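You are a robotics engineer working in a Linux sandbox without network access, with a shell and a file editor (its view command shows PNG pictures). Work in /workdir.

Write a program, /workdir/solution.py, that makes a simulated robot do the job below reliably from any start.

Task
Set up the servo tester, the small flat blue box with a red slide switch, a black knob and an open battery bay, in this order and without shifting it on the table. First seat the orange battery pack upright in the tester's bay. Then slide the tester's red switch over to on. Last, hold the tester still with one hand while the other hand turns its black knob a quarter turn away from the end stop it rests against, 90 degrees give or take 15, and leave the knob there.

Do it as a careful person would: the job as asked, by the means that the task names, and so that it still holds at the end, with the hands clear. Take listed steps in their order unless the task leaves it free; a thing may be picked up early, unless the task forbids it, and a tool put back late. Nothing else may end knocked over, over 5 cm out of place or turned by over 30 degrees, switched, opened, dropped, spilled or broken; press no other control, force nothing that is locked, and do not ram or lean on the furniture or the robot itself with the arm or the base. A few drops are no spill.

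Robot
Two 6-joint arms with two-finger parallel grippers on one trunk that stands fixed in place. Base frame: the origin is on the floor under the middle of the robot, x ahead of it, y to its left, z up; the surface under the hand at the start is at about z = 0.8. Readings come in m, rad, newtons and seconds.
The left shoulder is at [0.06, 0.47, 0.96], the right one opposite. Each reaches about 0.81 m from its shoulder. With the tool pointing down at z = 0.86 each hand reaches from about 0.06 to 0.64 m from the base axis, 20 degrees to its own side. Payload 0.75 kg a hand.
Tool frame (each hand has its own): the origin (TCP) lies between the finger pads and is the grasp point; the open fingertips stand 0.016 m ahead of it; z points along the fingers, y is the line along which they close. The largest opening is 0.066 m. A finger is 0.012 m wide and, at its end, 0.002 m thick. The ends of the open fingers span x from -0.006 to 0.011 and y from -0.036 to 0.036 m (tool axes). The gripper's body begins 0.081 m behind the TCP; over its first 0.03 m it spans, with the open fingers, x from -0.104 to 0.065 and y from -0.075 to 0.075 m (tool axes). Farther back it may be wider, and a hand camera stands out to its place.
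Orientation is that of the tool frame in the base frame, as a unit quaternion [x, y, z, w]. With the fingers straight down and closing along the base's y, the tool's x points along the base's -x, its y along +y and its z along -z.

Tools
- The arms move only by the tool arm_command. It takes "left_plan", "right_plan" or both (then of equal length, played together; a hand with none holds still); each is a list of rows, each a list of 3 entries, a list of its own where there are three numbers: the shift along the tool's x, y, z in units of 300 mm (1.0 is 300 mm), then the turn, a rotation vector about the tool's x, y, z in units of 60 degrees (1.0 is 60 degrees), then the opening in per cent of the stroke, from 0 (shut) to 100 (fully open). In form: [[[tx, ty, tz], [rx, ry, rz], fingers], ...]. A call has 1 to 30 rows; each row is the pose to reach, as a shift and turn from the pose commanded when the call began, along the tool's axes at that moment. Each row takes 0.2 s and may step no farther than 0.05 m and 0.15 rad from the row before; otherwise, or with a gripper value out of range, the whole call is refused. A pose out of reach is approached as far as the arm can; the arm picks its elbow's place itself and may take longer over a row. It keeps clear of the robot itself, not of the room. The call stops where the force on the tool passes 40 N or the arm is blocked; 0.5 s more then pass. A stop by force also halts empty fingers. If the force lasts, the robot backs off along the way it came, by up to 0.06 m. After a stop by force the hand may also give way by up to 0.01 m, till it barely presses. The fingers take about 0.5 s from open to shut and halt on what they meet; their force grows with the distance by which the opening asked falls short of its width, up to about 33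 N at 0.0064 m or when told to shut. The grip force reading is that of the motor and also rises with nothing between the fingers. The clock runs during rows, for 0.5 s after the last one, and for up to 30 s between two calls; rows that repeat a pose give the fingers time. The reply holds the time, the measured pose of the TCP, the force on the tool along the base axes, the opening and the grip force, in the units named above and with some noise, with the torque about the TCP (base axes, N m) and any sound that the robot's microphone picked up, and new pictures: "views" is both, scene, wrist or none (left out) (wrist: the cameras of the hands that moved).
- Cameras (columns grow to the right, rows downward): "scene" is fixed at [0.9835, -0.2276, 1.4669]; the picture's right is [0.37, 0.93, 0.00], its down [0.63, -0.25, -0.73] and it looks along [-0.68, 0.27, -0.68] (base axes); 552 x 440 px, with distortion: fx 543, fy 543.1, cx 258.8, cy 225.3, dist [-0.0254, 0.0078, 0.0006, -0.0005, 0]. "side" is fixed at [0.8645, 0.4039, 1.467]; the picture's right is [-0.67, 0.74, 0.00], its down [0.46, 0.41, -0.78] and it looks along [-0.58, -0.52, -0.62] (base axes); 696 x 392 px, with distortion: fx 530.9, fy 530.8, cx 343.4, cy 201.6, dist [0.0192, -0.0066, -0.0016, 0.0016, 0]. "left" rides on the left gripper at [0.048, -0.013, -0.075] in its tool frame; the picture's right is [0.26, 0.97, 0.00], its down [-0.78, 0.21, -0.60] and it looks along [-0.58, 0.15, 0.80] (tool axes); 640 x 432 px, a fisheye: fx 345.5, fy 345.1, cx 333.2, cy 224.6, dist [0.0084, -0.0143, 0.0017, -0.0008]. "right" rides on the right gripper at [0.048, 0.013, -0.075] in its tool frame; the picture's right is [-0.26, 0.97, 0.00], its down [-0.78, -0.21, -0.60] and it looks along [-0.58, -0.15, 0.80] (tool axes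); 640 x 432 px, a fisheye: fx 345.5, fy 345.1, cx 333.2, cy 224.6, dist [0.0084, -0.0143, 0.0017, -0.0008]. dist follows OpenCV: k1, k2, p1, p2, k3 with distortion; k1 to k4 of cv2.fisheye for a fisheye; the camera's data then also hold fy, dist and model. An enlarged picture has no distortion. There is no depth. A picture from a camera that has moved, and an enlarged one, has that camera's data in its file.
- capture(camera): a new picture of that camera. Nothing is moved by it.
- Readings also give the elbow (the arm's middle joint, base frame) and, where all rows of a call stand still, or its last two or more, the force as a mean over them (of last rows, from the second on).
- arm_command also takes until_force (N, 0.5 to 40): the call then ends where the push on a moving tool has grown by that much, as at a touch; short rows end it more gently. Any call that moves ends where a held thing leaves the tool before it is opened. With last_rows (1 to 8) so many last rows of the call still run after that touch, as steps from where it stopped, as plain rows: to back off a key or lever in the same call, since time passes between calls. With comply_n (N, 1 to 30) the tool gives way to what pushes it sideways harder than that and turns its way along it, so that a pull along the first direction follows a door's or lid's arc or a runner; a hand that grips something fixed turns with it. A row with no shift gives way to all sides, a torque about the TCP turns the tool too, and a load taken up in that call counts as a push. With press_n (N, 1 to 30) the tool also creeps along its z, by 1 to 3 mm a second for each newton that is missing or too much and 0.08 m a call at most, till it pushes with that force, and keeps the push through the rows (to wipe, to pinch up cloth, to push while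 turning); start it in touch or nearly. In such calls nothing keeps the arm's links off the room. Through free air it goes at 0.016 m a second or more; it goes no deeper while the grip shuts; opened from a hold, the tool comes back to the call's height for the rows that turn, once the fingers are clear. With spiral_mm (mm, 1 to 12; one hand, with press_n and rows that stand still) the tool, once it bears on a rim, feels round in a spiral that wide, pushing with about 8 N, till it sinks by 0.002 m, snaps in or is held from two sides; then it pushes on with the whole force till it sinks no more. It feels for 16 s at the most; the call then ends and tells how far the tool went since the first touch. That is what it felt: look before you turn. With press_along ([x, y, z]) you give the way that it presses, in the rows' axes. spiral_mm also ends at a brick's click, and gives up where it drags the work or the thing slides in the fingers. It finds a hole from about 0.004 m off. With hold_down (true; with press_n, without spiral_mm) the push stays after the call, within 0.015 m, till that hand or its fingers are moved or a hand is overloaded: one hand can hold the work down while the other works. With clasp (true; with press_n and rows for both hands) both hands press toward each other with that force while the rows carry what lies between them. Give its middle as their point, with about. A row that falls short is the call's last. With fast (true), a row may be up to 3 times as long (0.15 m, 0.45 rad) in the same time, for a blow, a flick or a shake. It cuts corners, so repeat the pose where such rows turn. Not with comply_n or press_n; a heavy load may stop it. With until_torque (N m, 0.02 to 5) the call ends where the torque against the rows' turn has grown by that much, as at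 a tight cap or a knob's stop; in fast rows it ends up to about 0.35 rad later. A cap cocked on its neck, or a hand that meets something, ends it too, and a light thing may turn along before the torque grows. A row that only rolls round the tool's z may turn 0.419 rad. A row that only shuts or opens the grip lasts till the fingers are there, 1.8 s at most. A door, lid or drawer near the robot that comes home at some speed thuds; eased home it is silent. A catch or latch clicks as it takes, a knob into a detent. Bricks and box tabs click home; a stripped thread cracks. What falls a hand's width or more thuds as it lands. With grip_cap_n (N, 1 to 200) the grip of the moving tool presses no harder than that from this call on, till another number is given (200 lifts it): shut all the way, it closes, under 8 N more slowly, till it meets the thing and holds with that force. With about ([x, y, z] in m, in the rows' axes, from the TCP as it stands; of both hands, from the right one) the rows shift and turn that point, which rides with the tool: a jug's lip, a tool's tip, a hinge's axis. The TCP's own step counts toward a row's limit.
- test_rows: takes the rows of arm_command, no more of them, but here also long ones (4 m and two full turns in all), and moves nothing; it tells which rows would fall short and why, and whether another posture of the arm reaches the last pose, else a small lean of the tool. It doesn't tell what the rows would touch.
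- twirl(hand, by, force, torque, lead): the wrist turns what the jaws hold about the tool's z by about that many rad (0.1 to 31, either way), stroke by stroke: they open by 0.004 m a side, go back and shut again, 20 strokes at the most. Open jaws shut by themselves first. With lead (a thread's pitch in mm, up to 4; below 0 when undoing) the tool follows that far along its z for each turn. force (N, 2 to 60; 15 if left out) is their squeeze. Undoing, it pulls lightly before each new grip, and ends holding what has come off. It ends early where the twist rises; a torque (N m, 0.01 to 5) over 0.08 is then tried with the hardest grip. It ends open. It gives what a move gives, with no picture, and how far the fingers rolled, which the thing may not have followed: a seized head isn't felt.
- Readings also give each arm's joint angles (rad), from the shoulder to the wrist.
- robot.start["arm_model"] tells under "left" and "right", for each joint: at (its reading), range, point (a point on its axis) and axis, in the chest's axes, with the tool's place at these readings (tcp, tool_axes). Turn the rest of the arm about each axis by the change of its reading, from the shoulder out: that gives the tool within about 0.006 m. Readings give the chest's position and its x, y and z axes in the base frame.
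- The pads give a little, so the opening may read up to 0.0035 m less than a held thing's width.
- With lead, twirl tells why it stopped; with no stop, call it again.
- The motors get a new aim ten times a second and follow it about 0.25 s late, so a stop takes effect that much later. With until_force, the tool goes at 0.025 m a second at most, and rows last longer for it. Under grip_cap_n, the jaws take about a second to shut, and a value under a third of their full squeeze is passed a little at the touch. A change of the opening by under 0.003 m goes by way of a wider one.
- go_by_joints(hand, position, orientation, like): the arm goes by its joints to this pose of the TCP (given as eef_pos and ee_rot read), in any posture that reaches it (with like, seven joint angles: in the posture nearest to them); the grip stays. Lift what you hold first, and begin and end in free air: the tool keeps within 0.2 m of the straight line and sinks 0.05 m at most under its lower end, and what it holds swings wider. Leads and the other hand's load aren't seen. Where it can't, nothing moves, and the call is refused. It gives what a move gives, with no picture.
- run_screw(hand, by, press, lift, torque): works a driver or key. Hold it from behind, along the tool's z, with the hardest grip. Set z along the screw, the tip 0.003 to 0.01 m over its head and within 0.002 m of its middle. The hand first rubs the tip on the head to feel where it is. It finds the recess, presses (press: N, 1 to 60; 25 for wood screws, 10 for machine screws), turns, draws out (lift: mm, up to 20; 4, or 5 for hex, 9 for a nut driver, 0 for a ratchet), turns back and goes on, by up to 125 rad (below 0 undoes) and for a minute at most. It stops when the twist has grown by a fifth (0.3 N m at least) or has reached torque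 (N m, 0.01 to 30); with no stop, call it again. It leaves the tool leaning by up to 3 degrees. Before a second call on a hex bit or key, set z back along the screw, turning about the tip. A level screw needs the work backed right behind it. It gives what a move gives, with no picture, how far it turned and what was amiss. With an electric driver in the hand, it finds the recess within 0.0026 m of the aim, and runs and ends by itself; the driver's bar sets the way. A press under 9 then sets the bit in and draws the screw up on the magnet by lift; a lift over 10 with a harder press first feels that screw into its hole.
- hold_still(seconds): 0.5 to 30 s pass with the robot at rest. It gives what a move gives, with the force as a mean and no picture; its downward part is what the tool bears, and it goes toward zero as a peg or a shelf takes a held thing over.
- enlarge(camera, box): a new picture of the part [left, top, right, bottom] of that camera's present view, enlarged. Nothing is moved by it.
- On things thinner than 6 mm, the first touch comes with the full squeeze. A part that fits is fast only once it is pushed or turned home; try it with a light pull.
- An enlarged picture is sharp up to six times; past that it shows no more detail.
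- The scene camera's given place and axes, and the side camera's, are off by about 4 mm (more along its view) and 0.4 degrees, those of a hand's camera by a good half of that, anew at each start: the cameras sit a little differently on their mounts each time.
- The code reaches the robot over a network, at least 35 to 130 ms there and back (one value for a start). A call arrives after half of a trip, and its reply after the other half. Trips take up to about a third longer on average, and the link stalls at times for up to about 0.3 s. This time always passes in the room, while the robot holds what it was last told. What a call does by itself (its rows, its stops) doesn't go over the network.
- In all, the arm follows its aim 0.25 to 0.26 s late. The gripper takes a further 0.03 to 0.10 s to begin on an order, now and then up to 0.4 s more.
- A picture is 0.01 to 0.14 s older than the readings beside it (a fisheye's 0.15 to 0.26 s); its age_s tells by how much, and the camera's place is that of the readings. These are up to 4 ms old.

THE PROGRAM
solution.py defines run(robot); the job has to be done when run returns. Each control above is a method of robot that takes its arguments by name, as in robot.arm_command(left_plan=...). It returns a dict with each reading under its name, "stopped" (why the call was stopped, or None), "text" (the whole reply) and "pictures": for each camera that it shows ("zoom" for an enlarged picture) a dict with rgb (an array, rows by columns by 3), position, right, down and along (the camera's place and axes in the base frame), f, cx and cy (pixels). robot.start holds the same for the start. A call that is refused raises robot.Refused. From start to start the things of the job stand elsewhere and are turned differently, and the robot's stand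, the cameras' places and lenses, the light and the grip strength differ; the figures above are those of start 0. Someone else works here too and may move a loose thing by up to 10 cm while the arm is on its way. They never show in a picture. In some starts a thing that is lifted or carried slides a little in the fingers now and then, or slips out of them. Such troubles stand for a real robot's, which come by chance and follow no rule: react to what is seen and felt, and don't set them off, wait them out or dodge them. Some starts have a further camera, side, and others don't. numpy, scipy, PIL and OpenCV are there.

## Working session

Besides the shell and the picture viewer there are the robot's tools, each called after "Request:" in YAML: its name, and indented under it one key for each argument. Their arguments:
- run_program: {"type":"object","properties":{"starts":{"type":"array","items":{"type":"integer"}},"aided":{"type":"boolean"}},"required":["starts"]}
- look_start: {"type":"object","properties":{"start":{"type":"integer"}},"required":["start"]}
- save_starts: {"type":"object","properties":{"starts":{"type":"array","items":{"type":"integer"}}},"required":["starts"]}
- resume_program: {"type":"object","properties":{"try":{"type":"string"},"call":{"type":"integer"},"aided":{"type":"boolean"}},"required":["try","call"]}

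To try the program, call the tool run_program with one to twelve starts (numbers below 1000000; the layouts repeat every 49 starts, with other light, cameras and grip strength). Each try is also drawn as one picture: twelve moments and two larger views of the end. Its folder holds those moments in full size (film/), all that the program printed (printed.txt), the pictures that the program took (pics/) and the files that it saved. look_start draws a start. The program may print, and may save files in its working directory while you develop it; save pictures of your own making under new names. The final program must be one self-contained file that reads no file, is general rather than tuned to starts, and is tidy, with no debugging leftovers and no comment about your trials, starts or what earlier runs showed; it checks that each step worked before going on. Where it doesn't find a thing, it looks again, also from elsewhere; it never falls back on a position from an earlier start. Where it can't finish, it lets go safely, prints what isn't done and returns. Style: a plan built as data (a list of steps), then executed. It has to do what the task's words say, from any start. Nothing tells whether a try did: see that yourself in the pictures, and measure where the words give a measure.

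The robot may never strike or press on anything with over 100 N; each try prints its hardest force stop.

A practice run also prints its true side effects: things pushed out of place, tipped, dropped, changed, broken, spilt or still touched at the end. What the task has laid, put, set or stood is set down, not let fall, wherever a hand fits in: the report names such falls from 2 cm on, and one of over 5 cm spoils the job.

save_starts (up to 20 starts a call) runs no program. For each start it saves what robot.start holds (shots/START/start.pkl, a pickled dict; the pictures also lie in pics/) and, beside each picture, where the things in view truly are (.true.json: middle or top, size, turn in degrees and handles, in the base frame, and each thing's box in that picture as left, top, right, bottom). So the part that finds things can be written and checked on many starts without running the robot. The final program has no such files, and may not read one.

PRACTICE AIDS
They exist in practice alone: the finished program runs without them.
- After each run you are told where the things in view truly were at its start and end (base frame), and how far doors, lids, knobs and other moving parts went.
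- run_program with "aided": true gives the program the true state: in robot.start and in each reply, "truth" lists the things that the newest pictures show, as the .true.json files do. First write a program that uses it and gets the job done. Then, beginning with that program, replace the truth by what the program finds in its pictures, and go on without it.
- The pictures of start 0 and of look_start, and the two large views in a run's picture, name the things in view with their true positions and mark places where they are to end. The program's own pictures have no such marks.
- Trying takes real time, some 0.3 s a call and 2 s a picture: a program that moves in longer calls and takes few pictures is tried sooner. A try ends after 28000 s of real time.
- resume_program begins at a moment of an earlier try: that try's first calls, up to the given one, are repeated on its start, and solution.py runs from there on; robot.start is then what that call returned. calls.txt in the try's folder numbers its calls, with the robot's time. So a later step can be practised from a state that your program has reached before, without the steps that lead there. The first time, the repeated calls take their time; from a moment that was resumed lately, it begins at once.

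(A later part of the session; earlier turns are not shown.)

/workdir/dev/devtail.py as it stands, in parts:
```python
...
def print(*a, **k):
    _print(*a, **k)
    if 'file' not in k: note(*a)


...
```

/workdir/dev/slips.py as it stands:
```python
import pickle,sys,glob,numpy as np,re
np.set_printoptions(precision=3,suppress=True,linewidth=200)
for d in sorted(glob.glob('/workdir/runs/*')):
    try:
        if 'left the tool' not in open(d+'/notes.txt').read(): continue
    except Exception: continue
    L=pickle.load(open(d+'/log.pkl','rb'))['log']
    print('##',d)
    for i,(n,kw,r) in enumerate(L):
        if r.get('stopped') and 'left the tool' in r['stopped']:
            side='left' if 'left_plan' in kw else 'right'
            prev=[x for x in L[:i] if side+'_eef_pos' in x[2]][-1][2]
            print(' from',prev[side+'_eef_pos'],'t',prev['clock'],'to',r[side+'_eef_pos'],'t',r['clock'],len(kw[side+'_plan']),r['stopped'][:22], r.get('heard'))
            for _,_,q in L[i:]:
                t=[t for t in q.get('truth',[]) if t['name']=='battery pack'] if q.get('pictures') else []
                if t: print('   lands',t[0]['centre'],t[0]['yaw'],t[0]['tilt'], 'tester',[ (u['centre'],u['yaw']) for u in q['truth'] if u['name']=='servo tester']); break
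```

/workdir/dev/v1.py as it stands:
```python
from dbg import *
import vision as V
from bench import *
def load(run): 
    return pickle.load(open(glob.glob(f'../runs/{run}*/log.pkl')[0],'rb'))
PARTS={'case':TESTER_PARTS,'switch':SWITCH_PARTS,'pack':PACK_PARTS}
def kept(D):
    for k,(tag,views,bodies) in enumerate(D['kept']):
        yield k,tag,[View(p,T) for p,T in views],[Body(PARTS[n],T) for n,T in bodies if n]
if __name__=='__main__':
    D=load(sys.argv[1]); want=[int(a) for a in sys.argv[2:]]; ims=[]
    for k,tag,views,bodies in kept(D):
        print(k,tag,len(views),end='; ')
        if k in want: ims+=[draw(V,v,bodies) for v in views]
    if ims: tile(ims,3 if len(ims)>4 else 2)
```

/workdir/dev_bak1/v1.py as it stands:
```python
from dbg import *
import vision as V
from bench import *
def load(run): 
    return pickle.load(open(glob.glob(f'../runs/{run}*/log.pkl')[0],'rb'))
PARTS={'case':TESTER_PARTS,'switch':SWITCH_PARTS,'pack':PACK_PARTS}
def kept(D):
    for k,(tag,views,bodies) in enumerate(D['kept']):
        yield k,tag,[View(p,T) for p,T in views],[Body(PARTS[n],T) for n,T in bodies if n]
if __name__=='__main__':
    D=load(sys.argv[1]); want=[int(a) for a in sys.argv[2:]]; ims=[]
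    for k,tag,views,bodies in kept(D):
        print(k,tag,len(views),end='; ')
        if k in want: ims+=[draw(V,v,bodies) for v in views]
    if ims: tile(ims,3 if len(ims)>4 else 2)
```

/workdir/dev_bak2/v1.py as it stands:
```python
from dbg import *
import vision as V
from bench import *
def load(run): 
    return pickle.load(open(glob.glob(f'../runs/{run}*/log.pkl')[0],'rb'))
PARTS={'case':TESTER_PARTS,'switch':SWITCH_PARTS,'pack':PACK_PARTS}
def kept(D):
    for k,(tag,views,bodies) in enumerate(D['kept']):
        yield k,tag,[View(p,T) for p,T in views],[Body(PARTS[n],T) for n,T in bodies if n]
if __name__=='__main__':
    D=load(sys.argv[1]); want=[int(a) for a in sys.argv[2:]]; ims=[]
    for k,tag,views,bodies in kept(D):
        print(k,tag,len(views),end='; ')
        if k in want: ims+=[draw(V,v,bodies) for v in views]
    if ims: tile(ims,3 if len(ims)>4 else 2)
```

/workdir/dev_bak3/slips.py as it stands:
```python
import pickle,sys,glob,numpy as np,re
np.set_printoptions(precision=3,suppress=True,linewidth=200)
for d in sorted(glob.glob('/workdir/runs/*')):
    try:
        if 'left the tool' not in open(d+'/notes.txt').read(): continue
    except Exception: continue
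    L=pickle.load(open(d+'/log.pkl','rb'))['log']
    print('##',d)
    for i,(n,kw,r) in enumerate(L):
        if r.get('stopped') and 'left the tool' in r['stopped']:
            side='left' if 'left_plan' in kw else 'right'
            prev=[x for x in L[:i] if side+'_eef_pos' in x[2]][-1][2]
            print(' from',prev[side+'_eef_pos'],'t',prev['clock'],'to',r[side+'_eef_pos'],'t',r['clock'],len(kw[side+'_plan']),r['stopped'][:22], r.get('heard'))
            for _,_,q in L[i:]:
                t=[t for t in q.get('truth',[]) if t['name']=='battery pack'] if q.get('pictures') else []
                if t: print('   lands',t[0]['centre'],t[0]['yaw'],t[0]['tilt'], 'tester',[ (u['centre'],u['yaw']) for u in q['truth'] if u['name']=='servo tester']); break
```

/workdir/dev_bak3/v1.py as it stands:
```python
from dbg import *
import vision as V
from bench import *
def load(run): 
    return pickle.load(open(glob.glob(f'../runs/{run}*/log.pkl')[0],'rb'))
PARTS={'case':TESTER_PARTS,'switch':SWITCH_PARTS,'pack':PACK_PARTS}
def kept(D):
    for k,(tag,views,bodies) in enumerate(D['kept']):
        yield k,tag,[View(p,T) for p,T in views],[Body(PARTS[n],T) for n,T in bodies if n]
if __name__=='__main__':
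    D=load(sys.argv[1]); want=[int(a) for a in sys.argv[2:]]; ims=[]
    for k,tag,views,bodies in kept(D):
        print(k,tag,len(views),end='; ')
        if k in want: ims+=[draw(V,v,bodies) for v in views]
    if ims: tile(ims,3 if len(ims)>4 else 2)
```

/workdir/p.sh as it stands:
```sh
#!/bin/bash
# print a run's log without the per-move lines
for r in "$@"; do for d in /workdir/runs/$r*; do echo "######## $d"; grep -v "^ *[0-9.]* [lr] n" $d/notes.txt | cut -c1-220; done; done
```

Request:
run_program:
  starts: [2026,2041,3000,3002,3004,3006,3008,3010,3012,3014,3016,3018]
  aided: true

```text
start 2026: the program ran to its end; ended at 252 s after 127 calls; force stops 0; side effects: none; picture: runs/027_start2026/film.png
truly, at the start (base frame, m): battery pack middle [0.344, 0.122, 0.836], turned 100.0 degrees; servo tester bay top [0.497, -0.153, 0.822], turned 0.0 degrees; servo tester switch middle [0.489, -0.199, 0.825], slid to 0.0 (shut 0.0, open 0.012); servo tester middle [0.535, -0.175, 0.822], turned 0.0 degrees; servo tester knob middle [0.569, -0.193, 0.826], turned to -70.0 degrees (shut -70.0, open 70.0)
truly, at the end (base frame, m): battery pack middle [0.497, -0.155, 0.858], turned 1.0 degrees; servo tester bay top [0.498, -0.155, 0.822], turned 1.0 degrees; servo tester switch middle [0.503, -0.201, 0.825], slid to 0.012 (shut 0.0, open 0.012); servo tester middle [0.536, -0.176, 0.822], turned 1.0 degrees; servo tester knob middle [0.571, -0.193, 0.826], turned to 19.2 degrees (shut -70.0, open 70.0); extension lead plug middle [0.536, -0.158, 0.825], turned 1.0 degrees
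truly, parts that move: servo tester switch slides from 0 (shut) to 12 (open) mm: 0 at the start, 0 to 12 on the way, 12 at the end; servo tester knob turns from -70 (shut) to 70 (open) degrees: -70 at the start, -70 to 19.2 on the way, 19.2 at the end; servo tester bay contact slides from 0 (shut) to 2 (open) mm: -0 at the start, -0 to 2.1 on the way, 2 at the end; port aileron turns from -18 (shut) to 18 (open) degrees: 0 at the start, 0 to 0 on the way, 0 at the end; throttle knob turns from -60 (shut) to 60 (open) degrees: -60 at the start, -60 to -60 on the way, -60 at the end; thrust stand arming switch slides from 0 (shut) to 12 (open) mm: 0 at the start, 0 to 0 on the way, 0 at the end; second folding propeller half turns from 0 (shut) to 85 (open) degrees: -0 at the start, -0 to -0 on the way, -0 at the end
While trying to seat the battery pack in the bay: the battery pack has slipped out of the fingers.
All steps are done.
calls 127 pictures 50 clock 251.4

start 2041: the program ran to its end; ended at 104 s after 123 calls; force stops 0; side effects: none; picture: runs/027_start2041/film.png
truly, at the start (base frame, m): battery pack middle [0.326, 0.141, 0.836], turned -78.0 degrees; servo tester bay top [0.543, -0.051, 0.822], turned 98.0 degrees; servo tester switch middle [0.589, -0.052, 0.825], slid to 0.0 (shut 0.0, open 0.012); servo tester middle [0.559, -0.01, 0.822], turned 98.0 degrees; servo tester knob middle [0.572, 0.026, 0.826], turned to -70.0 degrees (shut -70.0, open 70.0); servo extension lead middle [0.673, 0.089, 0.831]; banana plug middle [0.694, -0.121, 0.803], turned 107.0 degrees
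truly, at the end (base frame, m): battery pack middle [0.633, -0.032, 0.811], turned 16.0 degrees; servo tester bay top [0.543, -0.048, 0.822], turned 99.0 degrees; servo tester switch middle [0.59, -0.049, 0.825], slid to 0.0 (shut 0.0, open 0.012); servo tester middle [0.559, -0.008, 0.822], turned 99.0 degrees; servo tester knob middle [0.572, 0.029, 0.826], turned to -70.0 degrees (shut -70.0, open 70.0); servo tester bay contact middle [0.543, -0.048, 0.821], slid to -0.0 (shut 0.0, open 0.002); extension lead plug middle [0.541, -0.01, 0.825], turned 99.0 degrees
truly, parts that move: servo tester switch slides from 0 (shut) to 12 (open) mm: 0 at the start, 0 to 0 on the way, 0 at the end; servo tester knob turns from -70 (shut) to 70 (open) degrees: -70 at the start, -70 to -70 on the way, -70 at the end; servo tester bay contact slides from 0 (shut) to 2 (open) mm: -0 at the start, -0 to -0 on the way, -0 at the end; port aileron turns from -18 (shut) to 18 (open) degrees: 0 at the start, 0 to 0 on the way, 0 at the end; throttle knob turns from -60 (shut) to 60 (open) degrees: -60 at the start, -60 to -60 on the way, -60 at the end; thrust stand arming switch slides from 0 (shut) to 12 (open) mm: 0 at the start, 0 to 0 on the way, 0 at the end
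While trying to seat the battery pack in the bay: the battery pack has slipped out of the fingers.
While trying to seat the battery pack in the bay: no hand can bring the battery pack from where it is to the bay.
While trying to seat the battery pack in the bay: no hand can bring the battery pack from where it is to the bay.
While trying to seat the battery pack in the bay: no hand can bring the battery pack from where it is to the bay.
While trying to seat the battery pack in the bay: no hand can bring the battery pack from where it is to the bay.
While trying to seat the battery pack in the bay: no hand can bring the battery pack from where it is to the bay.
While trying to seat the battery pack in the bay: no hand can bring the battery pack from where it is to the bay.
While trying to seat the battery pack in the bay: no hand can bring the battery pack from where it is to the bay.
Not done: seat the battery pack in the bay; slide the switch to on; turn the knob a quarter turn while holding the tester.
calls 123 pictures 102 clock 67.9

start 3000: the program ran to its end; ended at 247 s after 146 calls; force stops 0; side effects: none; picture: runs/027_start3000/film.png
truly, at the start (base frame, m): battery pack middle [0.516, 0.184, 0.836], turned -98.0 degrees; servo tester bay top [0.594, -0.175, 0.822], turned 160.0 degrees; servo tester switch middle [0.617, -0.134, 0.825], slid to 0.0 (shut 0.0, open 0.012); servo tester middle [0.566, -0.141, 0.822], turned 160.0 degrees; servo tester knob middle [0.54, -0.112, 0.826], turned to -70.0 degrees (shut -70.0, open 70.0)
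truly, at the end (base frame, m): battery pack middle [0.596, -0.172, 0.858], turned -18.0 degrees; servo tester bay top [0.596, -0.172, 0.822], turned 162.0 degrees; servo tester switch middle [0.607, -0.127, 0.825], slid to 0.012 (shut 0.0, open 0.012); servo tester middle [0.567, -0.139, 0.822], turned 162.0 degrees; servo tester knob middle [0.54, -0.111, 0.826], turned to 17.5 degrees (shut -70.0, open 70.0); extension lead plug middle [0.561, -0.156, 0.825], turned 162.0 degrees
truly, parts that move: servo tester switch slides from 0 (shut) to 12 (open) mm: 0 at the start, 0 to 12 on the way, 12 at the end; servo tester knob turns from -70 (shut) to 70 (open) degrees: -70 at the start, -70 to 17.5 on the way, 17.5 at the end; servo tester bay contact slides from 0 (shut) to 2 (open) mm: -0 at the start, -0 to 2.1 on the way, 2 at the end; thrust stand arming switch slides from 0 (shut) to 12 (open) mm: 0 at the start, 0 to 0 on the way, 0 at the end; throttle knob turns from -60 (shut) to 60 (open) degrees: -60 at the start, -60 to -60 on the way, -60 at the end; port aileron turns from -18 (shut) to 18 (open) degrees: 0 at the start, 0 to 0 on the way, 0 at the end; second folding propeller half turns from 0 (shut) to 85 (open) degrees: -0 at the start, -0 to -0 on the way, -0 at the end
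All steps are done.
calls 146 pictures 60 clock 246.9

start 3002: the program ran to its end; ended at 300 s after 176 calls; force stops 0; side effects: none; picture: runs/027_start3002/film.png
truly, at the start (base frame, m): battery pack middle [0.491, 0.204, 0.836], turned 169.0 degrees; servo tester bay top [0.584, -0.198, 0.822], turned 148.0 degrees; servo tester switch middle [0.615, -0.163, 0.825], slid to 0.0 (shut 0.0, open 0.012); servo tester middle [0.563, -0.159, 0.822], turned 148.0 degrees; servo tester knob middle [0.543, -0.126, 0.826], turned to -70.0 degrees (shut -70.0, open 70.0); extension lead plug middle [0.554, -0.174, 0.825], turned 148.0 degrees; banana plug middle [0.694, -0.121, 0.803], turned 107.0 degrees; servo extension lead middle [0.697, -0.084, 0.813]
truly, at the end (base frame, m): battery pack middle [0.584, -0.197, 0.858], turned 149.0 degrees; servo tester bay top [0.584, -0.197, 0.822], turned 149.0 degrees; servo tester switch middle [0.605, -0.156, 0.825], slid to 0.012 (shut 0.0, open 0.012); servo tester middle [0.563, -0.159, 0.822], turned 149.0 degrees; servo tester knob middle [0.544, -0.126, 0.826], turned to 19.7 degrees (shut -70.0, open 70.0); extension lead plug middle [0.554, -0.174, 0.825], turned 149.0 degrees
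truly, parts that move: servo tester switch slides from 0 (shut) to 12 (open) mm: 0 at the start, 0 to 12 on the way, 12 at the end; servo tester knob turns from -70 (shut) to 70 (open) degrees: -70 at the start, -70 to 19.7 on the way, 19.7 at the end; servo tester bay contact slides from 0 (shut) to 2 (open) mm: -0 at the start, -0 to 2.1 on the way, 2 at the end; thrust stand arming switch slides from 0 (shut) to 12 (open) mm: 0 at the start, 0 to 0 on the way, 0 at the end; throttle knob turns from -60 (shut) to 60 (open) degrees: -60 at the start, -60 to -60 on the way, -60 at the end; port aileron turns from -18 (shut) to 18 (open) degrees: 0 at the start, 0 to 0 on the way, 0 at the end; second folding propeller half turns from 0 (shut) to 85 (open) degrees: -0 at the start, -0 to -0 on the way, -0 at the end
All steps are done.
calls 176 pictures 69 clock 299.4

start 3004: the program ran to its end; ended at 250 s after 138 calls; force stops 0; side effects: none; picture: runs/027_start3004/film.png
truly, at the start (base frame, m): battery pack middle [0.339, 0.264, 0.836], turned -92.0 degrees; servo tester bay top [0.539, -0.119, 0.822], turned 138.0 degrees; servo tester switch middle [0.576, -0.09, 0.825], slid to 0.0 (shut 0.0, open 0.012); servo tester middle [0.526, -0.077, 0.822], turned 138.0 degrees; servo tester knob middle [0.513, -0.041, 0.826], turned to -70.0 degrees (shut -70.0, open 70.0); servo extension lead middle [0.677, -0.024, 0.814]; banana plug middle [0.694, -0.071, 0.803], turned 107.0 degrees
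truly, at the end (base frame, m): battery pack middle [0.539, -0.118, 0.858], turned -43.0 degrees; servo tester bay top [0.539, -0.118, 0.822], turned 137.0 degrees; servo tester switch middle [0.568, -0.082, 0.825], slid to 0.012 (shut 0.0, open 0.012); servo tester middle [0.527, -0.076, 0.822], turned 137.0 degrees; servo tester knob middle [0.514, -0.039, 0.826], turned to 17.0 degrees (shut -70.0, open 70.0); extension lead plug middle [0.514, -0.089, 0.825], turned 137.0 degrees; hex driver middle [0.653, -0.58, 0.804], turned 164.0 degrees
truly, parts that move: servo tester switch slides from 0 (shut) to 12 (open) mm: 0 at the start, 0 to 12 on the way, 12 at the end; servo tester knob turns from -70 (shut) to 70 (open) degrees: -70 at the start, -70 to 17.2 on the way, 17 at the end; servo tester bay contact slides from 0 (shut) to 2 (open) mm: -0 at the start, -0 to 2.1 on the way, 2 at the end; throttle knob turns from -60 (shut) to 60 (open) degrees: -60 at the start, -60 to -60 on the way, -60 at the end; port aileron turns from -18 (shut) to 18 (open) degrees: 0 at the start, 0 to 0 on the way, 0 at the end; second folding propeller half turns from 0 (shut) to 85 (open) degrees: -0 at the start, -0 to -0 on the way, -0 at the end
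All steps are done.
calls 138 pictures 57 clock 249.4

start 3006: the program ran to its end; ended at 182 s after 98 calls; force stops 0; side effects: none; picture: runs/027_start3006/film.png
truly, at the start (base frame, m): battery pack middle [0.344, 0.122, 0.836], turned 100.0 degrees; servo tester bay top [0.497, -0.153, 0.822], turned 0.0 degrees; servo tester switch middle [0.489, -0.199, 0.825], slid to 0.0 (shut 0.0, open 0.012); servo tester middle [0.535, -0.175, 0.822], turned 0.0 degrees; servo tester knob middle [0.569, -0.193, 0.826], turned to -70.0 degrees (shut -70.0, open 70.0); extension lead plug middle [0.535, -0.157, 0.825], turned 0.0 degrees
truly, at the end (base frame, m): battery pack middle [0.5, -0.154, 0.858], turned 2.0 degrees; servo tester bay top [0.499, -0.155, 0.822], turned 2.0 degrees; servo tester switch middle [0.505, -0.201, 0.825], slid to 0.012 (shut 0.0, open 0.012); servo tester middle [0.538, -0.175, 0.822], turned 2.0 degrees; servo tester knob middle [0.572, -0.192, 0.826], turned to 19.6 degrees (shut -70.0, open 70.0); extension lead plug middle [0.537, -0.157, 0.825], turned 2.0 degrees
truly, parts that move: servo tester switch slides from 0 (shut) to 12 (open) mm: 0 at the start, 0 to 12 on the way, 12 at the end; servo tester knob turns from -70 (shut) to 70 (open) degrees: -70 at the start, -70 to 19.6 on the way, 19.6 at the end; servo tester bay contact slides from 0 (shut) to 2 (open) mm: -0 at the start, -0 to 2.1 on the way, 2 at the end; throttle knob turns from -60 (shut) to 60 (open) degrees: -60 at the start, -60 to -60 on the way, -60 at the end; thrust stand arming switch slides from 0 (shut) to 12 (open) mm: 0 at the start, 0 to 0 on the way, 0 at the end; port aileron turns from -18 (shut) to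 18 (open) degrees: 0 at the start, 0 to 0 on the way, 0 at the end; second folding propeller half turns from 0 (shut) to 85 (open) degrees: -0 at the start, -0 to -0 on the way, -0 at the end
All steps are done.
calls 98 pictures 39 clock 181.9

start 3008: the program ran to its end; ended at 309 s after 173 calls; force stops 0; side effects: none; picture: runs/027_start3008/film.png
truly, at the start (base frame, m): battery pack middle [0.349, 0.08, 0.836], turned -84.0 degrees; servo tester bay top [0.478, -0.024, 0.822], turned 121.0 degrees; servo tester switch middle [0.521, -0.007, 0.825], slid to 0.0 (shut 0.0, open 0.012); servo tester middle [0.477, 0.02, 0.822], turned 121.0 degrees; servo tester knob middle [0.475, 0.058, 0.826], turned to -70.0 degrees (shut -70.0, open 70.0); extension lead plug middle [0.462, 0.011, 0.825], turned 121.0 degrees; servo extension lead middle [0.649, -0.017, 0.808]; banana plug middle [0.694, -0.121, 0.803], turned 107.0 degrees
truly, at the end (base frame, m): battery pack middle [0.479, -0.026, 0.858], turned -60.0 degrees; servo tester bay top [0.478, -0.025, 0.822], turned 121.0 degrees; servo tester switch middle [0.516, 0.003, 0.825], slid to 0.012 (shut 0.0, open 0.012); servo tester middle [0.477, 0.019, 0.822], turned 121.0 degrees; servo tester knob middle [0.475, 0.058, 0.826], turned to 20.1 degrees (shut -70.0, open 70.0); extension lead plug middle [0.462, 0.01, 0.825], turned 121.0 degrees
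truly, parts that move: servo tester switch slides from 0 (shut) to 12 (open) mm: 0 at the start, 0 to 12 on the way, 12 at the end; servo tester knob turns from -70 (shut) to 70 (open) degrees: -70 at the start, -70 to 20.1 on the way, 20.1 at the end; throttle knob turns from -60 (shut) to 60 (open) degrees: -60 at the start, -60 to -60 on the way, -60 at the end; thrust stand arming switch slides from 0 (shut) to 12 (open) mm: 0 at the start, 0 to 0 on the way, 0 at the end; servo tester bay contact slides from 0 (shut) to 2 (open) mm: -0 at the start, -0 to -0 on the way, -0 at the end
While trying to seat the battery pack in the bay: the battery pack has slipped out of the fingers.
While trying to seat the battery pack in the bay: the battery pack has slipped out of the fingers.
While trying to seat the battery pack in the bay: the battery pack does not go down.
All steps are done.
calls 173 pictures 78 clock 309.1

start 3010: the program ran to its end; ended at 199 s after 111 calls; force stops 0; side effects: none; picture: runs/027_start3010/film.png
truly, at the start (base frame, m): battery pack middle [0.362, 0.072, 0.836], turned -50.0 degrees; servo tester bay top [0.548, 0.048, 0.822], turned -63.0 degrees; servo tester switch middle [0.503, 0.034, 0.825], slid to 0.0 (shut 0.0, open 0.012); servo tester middle [0.545, 0.004, 0.822], turned -63.0 degrees; servo tester knob middle [0.544, -0.035, 0.826], turned to -70.0 degrees (shut -70.0, open 70.0)
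truly, at the end (base frame, m): battery pack middle [0.547, 0.045, 0.858], turned -65.0 degrees; servo tester bay top [0.547, 0.047, 0.822], turned -63.0 degrees; servo tester switch middle [0.508, 0.023, 0.825], slid to 0.012 (shut 0.0, open 0.012); servo tester middle [0.544, 0.003, 0.822], turned -63.0 degrees; servo tester knob middle [0.543, -0.035, 0.826], turned to 19.0 degrees (shut -70.0, open 70.0)
truly, parts that move: servo tester switch slides from 0 (shut) to 12 (open) mm: 0 at the start, 0 to 12 on the way, 12 at the end; servo tester knob turns from -70 (shut) to 70 (open) degrees: -70 at the start, -70 to 19.1 on the way, 19 at the end; servo tester bay contact slides from 0 (shut) to 2 (open) mm: -0 at the start, -0 to -0 on the way, -0 at the end; throttle knob turns from -60 (shut) to 60 (open) degrees: -60 at the start, -60 to -60 on the way, -60 at the end; thrust stand arming switch slides from 0 (shut) to 12 (open) mm: 0 at the start, 0 to 0 on the way, 0 at the end
All steps are done.
calls 111 pictures 41 clock 199.2

start 3012: the program ran to its end; ended at 210 s after 113 calls; force stops 0; side effects: none; picture: runs/027_start3012/film.png
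truly, at the start (base frame, m): battery pack middle [0.442, 0.251, 0.836], turned -86.0 degrees; servo tester bay top [0.644, 0.08, 0.822], turned -121.0 degrees; servo tester switch middle [0.609, 0.111, 0.825], slid to 0.0 (shut 0.0, open 0.012); servo tester middle [0.606, 0.059, 0.822], turned -121.0 degrees; servo tester knob middle [0.573, 0.039, 0.826], turned to -70.0 degrees (shut -70.0, open 70.0)
truly, at the end (base frame, m): battery pack middle [0.645, 0.078, 0.858], turned -121.0 degrees; servo tester bay top [0.644, 0.079, 0.822], turned -121.0 degrees; servo tester switch middle [0.603, 0.1, 0.825], slid to 0.012 (shut 0.0, open 0.012); servo tester middle [0.605, 0.058, 0.822], turned -121.0 degrees; servo tester knob middle [0.572, 0.038, 0.826], turned to 21.1 degrees (shut -70.0, open 70.0)
truly, parts that move: servo tester switch slides from 0 (shut) to 12 (open) mm: 0 at the start, 0 to 12 on the way, 12 at the end; servo tester knob turns from -70 (shut) to 70 (open) degrees: -70 at the start, -70 to 21.1 on the way, 21.1 at the end; throttle knob turns from -60 (shut) to 60 (open) degrees: -60 at the start, -60 to -60 on the way, -60 at the end; thrust stand arming switch slides from 0 (shut) to 12 (open) mm: 0 at the start, 0 to 0 on the way, 0 at the end; servo tester bay contact slides from 0 (shut) to 2 (open) mm: -0 at the start, -0 to 2.1 on the way, 2 at the end
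All steps are done.
calls 113 pictures 43 clock 209.6

start 3014: the program ran to its end; ended at 290 s after 155 calls; force stops 0; side effects: none; picture: runs/027_start3014/film.png
truly, at the start (base frame, m): battery pack middle [0.488, 0.135, 0.836], turned 28.0 degrees; servo tester bay top [0.418, -0.074, 0.822], turned -72.0 degrees; servo tester switch middle [0.372, -0.081, 0.825], slid to 0.0 (shut 0.0, open 0.012); servo tester middle [0.409, -0.117, 0.822], turned -72.0 degrees; servo tester knob middle [0.403, -0.155, 0.826], turned to -70.0 degrees (shut -70.0, open 70.0)
truly, at the end (base frame, m): battery pack middle [0.419, -0.074, 0.858], turned -71.0 degrees; servo tester bay top [0.418, -0.074, 0.822], turned -72.0 degrees; servo tester switch middle [0.375, -0.092, 0.825], slid to 0.012 (shut 0.0, open 0.012); servo tester middle [0.408, -0.117, 0.822], turned -72.0 degrees; servo tester knob middle [0.402, -0.154, 0.826], turned to 19.6 degrees (shut -70.0, open 70.0); extension lead plug middle [0.425, -0.111, 0.825], turned -72.0 degrees
truly, parts that move: servo tester switch slides from 0 (shut) to 12 (open) mm: 0 at the start, 0 to 12 on the way, 12 at the end; servo tester knob turns from -70 (shut) to 70 (open) degrees: -70 at the start, -70 to 19.6 on the way, 19.6 at the end; servo tester bay contact slides from 0 (shut) to 2 (open) mm: -0 at the start, -0 to 2.1 on the way, 2 at the end; throttle knob turns from -60 (shut) to 60 (open) degrees: -60 at the start, -60 to -60 on the way, -60 at the end; thrust stand arming switch slides from 0 (shut) to 12 (open) mm: 0 at the start, 0 to 0 on the way, 0 at the end
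While trying to seat the battery pack in the bay: the battery pack has slipped out of the fingers.
While trying to seat the battery pack in the bay: the battery pack does not go down.
All steps are done.
calls 155 pictures 65 clock 289.5

start 3016: the program ran to its end; ended at 212 s after 125 calls; force stops 0; side effects: none; picture: runs/027_start3016/film.png
truly, at the start (base frame, m): battery pack middle [0.58, 0.151, 0.836], turned -48.0 degrees; servo tester bay top [0.499, -0.119, 0.822], turned -139.0 degrees; servo tester switch middle [0.475, -0.079, 0.825], slid to 0.0 (shut 0.0, open 0.012); servo tester middle [0.456, -0.127, 0.822], turned -139.0 degrees; servo tester knob middle [0.418, -0.135, 0.826], turned to -70.0 degrees (shut -70.0, open 70.0)
truly, at the end (base frame, m): battery pack middle [0.497, -0.12, 0.858], turned -139.0 degrees; servo tester bay top [0.499, -0.119, 0.822], turned -139.0 degrees; servo tester switch middle [0.466, -0.087, 0.825], slid to 0.012 (shut 0.0, open 0.012); servo tester middle [0.456, -0.127, 0.822], turned -139.0 degrees; servo tester knob middle [0.419, -0.136, 0.826], turned to 19.3 degrees (shut -70.0, open 70.0); extension lead plug middle [0.468, -0.141, 0.825], turned -139.0 degrees
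truly, parts that move: servo tester switch slides from 0 (shut) to 12 (open) mm: 0 at the start, 0 to 12 on the way, 12 at the end; servo tester knob turns from -70 (shut) to 70 (open) degrees: -70 at the start, -70 to 19.3 on the way, 19.3 at the end; servo tester bay contact slides from 0 (shut) to 2 (open) mm: -0 at the start, -0 to 2.1 on the way, 2 at the end; thrust stand arming switch slides from 0 (shut) to 12 (open) mm: 0 at the start, 0 to 0 on the way, 0 at the end; throttle knob turns from -60 (shut) to 60 (open) degrees: -60 at the start, -60 to -60 on the way, -60 at the end; thrust stand guard lid turns from 0 (shut) to 105 (open) degrees: -0 at the start, -0 to -0 on the way, -0 at the end
All steps are done.
calls 125 pictures 53 clock 212.3

start 3018: the program ran to its end; ended at 197 s after 111 calls; force stops 0; side effects: none; picture: runs/027_start3018/film.png
truly, at the start (base frame, m): battery pack middle [0.309, 0.111, 0.836], turned -13.0 degrees; servo tester bay top [0.556, -0.186, 0.822], turned 178.0 degrees; servo tester switch middle [0.566, -0.141, 0.825], slid to 0.0 (shut 0.0, open 0.012); servo tester middle [0.519, -0.163, 0.822], turned 178.0 degrees; servo tester knob middle [0.486, -0.144, 0.826], turned to -70.0 degrees (shut -70.0, open 70.0)
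truly, at the end (base frame, m): battery pack middle [0.554, -0.186, 0.858], turned -2.0 degrees; servo tester bay top [0.556, -0.186, 0.822], turned 178.0 degrees; servo tester switch middle [0.554, -0.14, 0.825], slid to 0.012 (shut 0.0, open 0.012); servo tester middle [0.519, -0.163, 0.822], turned 178.0 degrees; servo tester knob middle [0.486, -0.144, 0.826], turned to 18.8 degrees (shut -70.0, open 70.0); extension lead plug middle [0.519, -0.181, 0.825], turned 178.0 degrees
truly, parts that move: servo tester switch slides from 0 (shut) to 12 (open) mm: 0 at the start, 0 to 12 on the way, 12 at the end; servo tester knob turns from -70 (shut) to 70 (open) degrees: -70 at the start, -70 to 18.8 on the way, 18.8 at the end; servo tester bay contact slides from 0 (shut) to 2 (open) mm: -0 at the start, -0 to 2.1 on the way, 2 at the end; port aileron turns from -18 (shut) to 18 (open) degrees: 0 at the start, 0 to 0 on the way, 0 at the end; second folding propeller half turns from 0 (shut) to 85 (open) degrees: -0 at the start, -0 to -0 on the way, -0 at the end; throttle knob turns from -60 (shut) to 60 (open) degrees: -60 at the start, -60 to -60 on the way, -60 at the end; thrust stand arming switch slides from 0 (shut) to 12 (open) mm: 0 at the start, 0 to 0 on the way, 0 at the end
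All steps are done.
calls 111 pictures 45 clock 197.1
```

```bash
cd /workdir; ./p.sh 027_start2041 | cut -c1-200 | head -40; cd dev; python3 slips.py 2>&1 | cut -c1-170 | sed -n '/027_/,$p'
```

```text
######## /workdir/runs/027_start2041
== find the tester and the battery pack
tester in scene 0.89 [564.6 -9.4 800.0 | 0.0 0.0 98.3]
tester in side 0.86 [560.7 -11.9 800.0 | -0.0 0.0 98.1]
inspect [[326, 347], [325, 360]] [0.0 -0.0 -0.0 | 0.0 0.0 0.0]
seated? [[0, 62], [0, 47]] [0.0 0.0 0.0 | -0.0 -0.0 -0.0]
controls 0.0 [160.3 160. ]
pack in scene 0.65 [330.0 140.4 836.0 | 0.0 -0.0 101.7]
   TRUTH ry pack ([0.326, 0.141, 0.836], -78.0, 0);  switch 0.0;  tester ([0.559, -0.01, 0.822], 98.0, 0); er knob -70.0
== seat the battery pack in the bay
carry cost 3.1 r tilt54 bank -0 bend0.96 lift1.06 > r tilt54 bank -0 bend0.69 lift1.16 width 0.022000000000000006 seat
sight right ['0.79', '0.79'] [183 211] [11.1 -8.3 13.8  3.8  2.5 -1.9] surprise 10 sd [0.7 0.4 0.8] pack [0.0 -0.0 0.0 | 0.0 0.0 0.0]
sight right ['0.78', '0.78'] [76 78] [-0.2  2.4  1.6  0.3 -0.1  0.1] surprise 1 sd [1.9 2.6 1. ] pack [0.8 2.6 -0.0 | 0.0 -0.0 1.9]
sight right ['0.79', '0.79'] [77 78] [-0.1  0.6  1.3  0.1  0.2  0. ] surprise 1 sd [1.8 1.8 0.6] pack [1.1 0.7 -0.0 | -0.0 -0.0 -0.9]
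sight right ['0.74', '0.74'] [73 78] [ 0.2  0.1  0.5  0.  -0.2  0. ] surprise 1 sd [1.7 1.5 0.5] pack [-0.4 0.3 -0.0 | 0.0 0.0 0.8]
gripped 0.0212 0.022000000000000006 [-0.5 1.0 0.6 | -0.9 -0.0 0.5]
track [73, 76, 76, 74, 77, 76] [[16, 53], [37, 77], [24, 63]] tester [[59, 88], [202, 228], [125, 150]] [0.9 -1.7 3.1 | 2.7 1.5 -2.9] sd [0.3 0.3 1.  0.6 0.4 0.8] view [ 0.1 -0.6 -0.4 -0.3 -0.  -0.1]
   TEXT ['stopped in row 5 (right hand): the held thing left the tool; the commanded pose is now the measured one']
   !! right stopped in row 5 (right hand): the held thing left the tool; the commanded pose is now the measured one []
While trying to seat the battery pack in the bay: the battery pack has slipped out of the fingers.
   TRUTH ry pack ([0.538, -0.054, 0.88], -83.0, 3);  switch -0.0;  tester ([0.559, -0.01, 0.822], 98.0, 0); er knob -70.0; contact -0.0
== recover
tester in scene 0.85 [562.8 -7.5 800.0 | -0.0 0.0 98.6]
tester in side 0.82 [563.2 -7.3 800.0 | -0.0 0.0 98.6]
inspect [[310, 347], [303, 359]] [0.0 -0.0 0.0 | -0.0 0.0 0.0]
seated? [[0, 62], [0, 47]] [0.0 0.0 0.0 | 0.0 -0.0 -0.0]
controls 0.0 [159.7 159.5]
pack in scene 0.69 [636.8 -31.7 811.0 | 89.4 12.5 12.5]
   TRUTH ry pack ([0.633, -0.032, 0.811], 16.0, 90);  switch 0.0;  tester ([0.559, -0.008, 0.822], 99.0, 0); er knob -70.0; contact -0.0
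== seat the battery pack in the bay
spots [[0.36, -0.12], [0.36, -0.06], [0.36, 0.0], [0.36, 0.06], [0.36, 0.12], [0.42, -0.12], [0.42, -0.06], [0.42, 0.0], [0.42, 0.06], [0.42, 0.12], [0.48, -0.12], [0.48, 0.12]] [ True  True  True  Tr
While trying to seat the battery pack in the bay: no hand can bring the battery pack from where it is to the bay.
   TRUTH ry pack ([0.633, -0.032, 0.811], 16.0, 90);  switch 0.0;  tester ([0.559, -0.008, 0.822], 99.0, 0); er knob -70.0; contact -0.0
== recover
tester in scene 0.85 [563.0 -7.1 800.0 | -0.0 0.0 98.6]
tester in side 0.82 [563.4 -7.0 800.0 | -0.0 0.0 98.6]
inspect [[309, 347], [306, 359]] [0.0 -0.0 0.0 | -0.0 0.0 0.0]
seated? [[0, 62], [0, 47]] [0.0 0.0 0.0 | 0.0 -0.0 -0.0]
controls 0.0 [159.8 159.5]
pack in scene 0.69 [636.9 -31.4 811.0 | 89.4 12.5 12.5]
## /workdir/runs/027_start2026
 from [0.3452, 0.1186, 0.8638] t 32.1 to [0.3345, 0.1019, 0.9448] t 34.7 21 stopped in row 10 (rig None
   lands [0.339, 0.118, 0.836] 99.0 0 tester [([0.535, -0.175, 0.822], 0.0)]
## /workdir/runs/027_start2041
 from [0.5333, -0.0573, 0.9144] t 44.5 to [0.5337, -0.0575, 0.8966] t 47.5 9 stopped in row 5 (righ None
   lands [0.633, -0.032, 0.811] 16.0 90 tester [([0.559, -0.008, 0.822], 99.0)]
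## /workdir/runs/027_start3008
 from [0.3504, 0.0805, 0.8688] t 30.9 to [0.3512, 0.077, 0.9377] t 34.0 26 stopped in row 12 (lef None
   lands [0.346, 0.075, 0.836] -84.0 0 tester [([0.477, 0.02, 0.822], 121.0)]
 from [0.3484, 0.0739, 0.8663] t 66.5 to [0.3514, 0.0555, 0.9472] t 69.9 27 stopped in row 14 (rig None
   lands [0.344, 0.07, 0.836] -81.0 0 tester [([0.477, 0.02, 0.822], 121.0)]
## /workdir/runs/027_start3014
 from [0.4876, 0.1277, 0.8674] t 34.2 to [0.4874, 0.1248, 0.948] t 37.1 22 stopped in row 12 (lef None
   lands [0.507, 0.155, 0.836] 24.0 0 tester [([0.409, -0.117, 0.822], -72.0)]
```

View /workdir/runs/027_start2041/film.png

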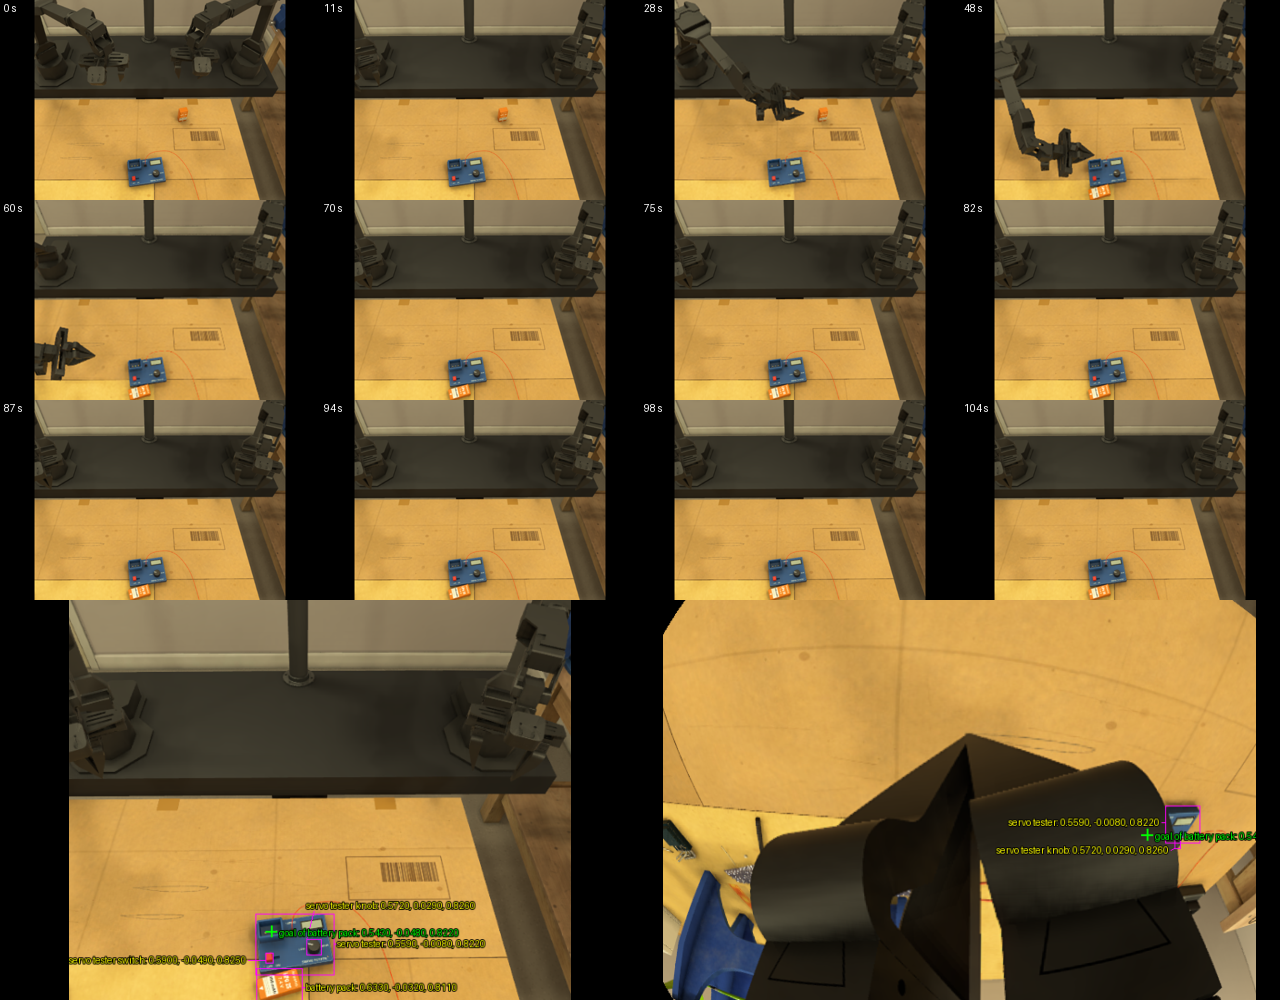

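```bash
cd /workdir/dev; python3 v1.py 027_start2041 6 | cut -c1-200; echo; python3 - <<'E'
import pickle,numpy as np
D=pickle.load(open('../runs/027_start2041/log.pkl','rb'))
for i,(n,kw,r) in enumerate(D['log'][:32]):
    t=[(t['centre'],t['yaw'],t['tilt']) for t in r.get('truth',[]) if t['name']=='battery pack'] if r.get('pictures') else ''
    print(i,n,r.get('clock'),len(kw.get('right_plan',[])),r.get('right_eef_pos'),r.get('right_opening'),r.get('right_grasp_force'),r.get('right_ft_force'),r.get('heard'),r.get('stopped'),t)
E
grep -n "" ../runs/027_start2041/notes.txt | sed -n 14,32p | cut -c1-200
```

```text
0 review 2; 1 found 1; 2 sight 1; 3 sight 1; 4 sight 1; 5 sight 1; 6 track 3; 7 review 2; 8 found 1; 9 review 2; 10 found 1; 11 review 2; 12 found 1; 13 review 2; 14 found 1; 15 review 2; 16 found 1; 

0 go_by_joints 1.4 0 [0.3306, -0.1266, 1.0518] 0.066 0.0 [-5.1, -6.3, -4.8] None None 
1 arm_command 4.7 0 [0.3308, -0.1265, 1.0522] 0.066 0.0 [-4.3, -5.4, -3.7] None None 
2 go_by_joints 5.6 0 [0.3308, -0.1265, 1.0522] 0.066 0.0 [0.7, -0.5, -1.3] None None 
3 arm_command 9.0 14 [0.3296, -0.3566, 1.0213] 0.066 0.1 [0.2, 2.0, -2.3] None None 
4 capture None 0 None None None None None None [([0.326, 0.141, 0.836], -78.0, 0)]
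5 enlarge None 0 None None None None None None [([0.326, 0.141, 0.836], -78.0, 0)]
6 capture None 0 None None None None None None [([0.326, 0.141, 0.836], -78.0, 0)]
7 enlarge None 0 None None None None None None [([0.326, 0.141, 0.836], -78.0, 0)]
8 enlarge None 0 None None None None None None [([0.326, 0.141, 0.836], -78.0, 0)]
9 enlarge None 0 None None None None None None [([0.326, 0.141, 0.836], -78.0, 0)]
10 capture None 0 None None None None None None [([0.326, 0.141, 0.836], -78.0, 0)]
11 enlarge None 0 None None None None None None [([0.326, 0.141, 0.836], -78.0, 0)]
12 arm_command 16.7 21 [0.5085, -0.1888, 0.9916] 0.066 0.1 [-18.3, -5.5, -3.6] None None 
13 arm_command 21.3 20 [0.5721, -0.1484, 0.9015] 0.066 0.1 [1.3, -0.3, -1.8] None None 
14 capture None 0 None None None None None None [([0.326, 0.141, 0.836], -78.0, 0)]
15 arm_command 28.3 30 [0.3394, 0.0387, 0.9154] 0.066 0.1 [-3.8, -2.6, -3.0] None None 
16 capture None 0 None None None None None None [([0.326, 0.141, 0.836], -78.0, 0)]
17 arm_command 31.7 12 [0.3274, 0.0961, 0.8757] 0.066 0.1 [-8.2, -9.0, -1.7] None None 
18 capture None 0 None None None None None None [([0.326, 0.141, 0.836], -78.0, 0)]
19 arm_command 34.8 11 [0.3179, 0.136, 0.846] 0.066 0.1 [-3.8, -4.5, -2.1] None None 
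20 capture None 0 None None None None None None [([0.326, 0.141, 0.836], -78.0, 0)]
21 arm_command 36.6 2 [0.318, 0.1361, 0.8463] 0.0212 24.1 [2.8, 6.3, -1.0] None None 
22 arm_command 40.6 17 [0.4379, 0.0505, 0.9402] 0.0211 24.3 [-18.1, -16.3, -0.9] None None 
23 arm_command 44.5 16 [0.5333, -0.0573, 0.9144] 0.0211 24.3 [20.8, 10.0, 3.1] None None 
24 capture None 0 None None None None None None [([0.538, -0.054, 0.88], -83.0, 3)]
25 enlarge None 0 None None None None None None [([0.538, -0.054, 0.88], -83.0, 3)]
26 enlarge None 0 None None None None None None [([0.538, -0.054, 0.88], -83.0, 3)]
27 arm_command 47.5 9 [0.5337, -0.0575, 0.8966] 0.0002 18.6 [19.9, 9.7, -3.0] None stopped in row 5 (right hand): the held thing left the tool; the commanded pose is now the measured one 
28 go_by_joints 48.4 0 [0.5337, -0.0578, 0.8961] 0.0002 18.2 [11.3, 5.7, -0.4] None None 
29 arm_command 50.5 7 [0.5359, -0.0561, 0.8961] 0.0002 18.5 [-14.3, -6.2, -2.7] None None 
30 arm_command 52.6 7 [0.5371, -0.0556, 0.8887] 0.0002 18.9 [17.0, 9.5, -1.0] None None 
31 arm_command 54.4 6 [0.5366, -0.0556, 0.8921] 0.0002 18.5 [13.0, 6.4, -0.7] None None 
14:sight right ['0.79', '0.79'] [183 211] [11.1 -8.3 13.8  3.8  2.5 -1.9] surprise 10 sd [0.7 0.4 0.8] pack [0.0 -0.0 0.0 | 0.0 0.0 0.0]
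15:    28.3 r n27 way ++++-- miss [ 1 -3  4  3 -1  3] mm [-0.9 -0.2  0.6] terms [[0, 2], [24, 19], [8, 7], [-1, 3], [0, 3], [-1, 3]]
16:sight right ['0.78', '0.78'] [76 78] [-0.2  2.4  1.6  0.3 -0.1  0.1] surprise 1 sd [1.9 2.6 1. ] pack [0.8 2.6 -0.0 | 0.0 -0.0 1.9]
17:    31.7 r n 9 way ++---+ miss [-1 -2 -1 -4  4  1] mm [-0.2 -0.3  1.2] terms [[0, 2], [23, 20], [7, 7], [-4, 2], [3, 3], [0, 2]]
18:sight right ['0.79', '0.79'] [77 78] [-0.1  0.6  1.3  0.1  0.2  0. ] surprise 1 sd [1.8 1.8 0.6] pack [1.1 0.7 -0.0 | -0.0 -0.0 -0.9]
19:    34.8 r n 8 way ++---+ miss [-1  3 -1  1 -1  1] mm [ 0.5 -0.2 -1.5] terms [[0, 2], [24, 20], [7, 7], [-3, 2], [3, 3], [0, 2]]
20:sight right ['0.74', '0.74'] [73 78] [ 0.2  0.1  0.5  0.  -0.2  0. ] surprise 1 sd [1.7 1.5 0.5] pack [-0.4 0.3 -0.0 | 0.0 0.0 0.8]
21:gripped 0.0212 0.022000000000000006 [-0.5 1.0 0.6 | -0.9 -0.0 0.5]
22:    44.5 r n29 way -+-+-- miss [-2 -5  2  9 -5  1] mm [1.6 0.1 4. ] terms [[-1, 2], [22, 20], [8, 7], [5, 2], [-1, 3], [1, 2]]
23:track [73, 76, 76, 74, 77, 76] [[16, 53], [37, 77], [24, 63]] tester [[59, 88], [202, 228], [125, 150]] [0.9 -1.7 3.1 | 2.7 1.5 -2.9] sd [0.3 0.3 1.  0.6 0.4 0.8] view [ 0.1 -0.6 -0.4 -0.3 -0.  -0.
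24:   TEXT ['stopped in row 5 (right hand): the held thing left the tool; the commanded pose is now the measured one']
25:   !! right stopped in row 5 (right hand): the held thing left the tool; the commanded pose is now the measured one []
26:    47.5 r n 6 way -+-++- miss [  4 -17  30 -19 -13  52] mm [-3.1 -1.9 -2.3] terms [[-1, 2], [22, 20], [8, 7], [5, 2], [-1, 3], [1, 2]]
27:    50.5 r n 4 way -+-++- miss [ 0  5 -6 -9  9 -1] mm [-1.  -0.7 -2.7] terms [[0, 2], [24, 20], [6, 7], [0, 2], [3, 1], [0, 2]]
28:    52.6 r n 4 way 0+++-- miss [ 0  5 -2 -3 -2 -3] mm [ 0.5 -0.2 -3. ] terms [[0, 2], [25, 20], [5, 7], [-2, 2], [3, 1], [-1, 2]]
29:    54.4 r n 3 way 0-++++ miss [ 0  0 -1 -1  2 -5] mm [-0.  -0.2  0.4] terms [[0, 2], [25, 19], [5, 7], [-2, 2], [3, 1], [-3, 3]]
30:While trying to seat the battery pack in the bay: the battery pack has slipped out of the fingers.
31:   TRUTH ry pack ([0.538, -0.054, 0.88], -83.0, 3);  switch -0.0;  tester ([0.559, -0.01, 0.822], 98.0, 0); er knob -70.0; contact -0.0
32:== recover
```

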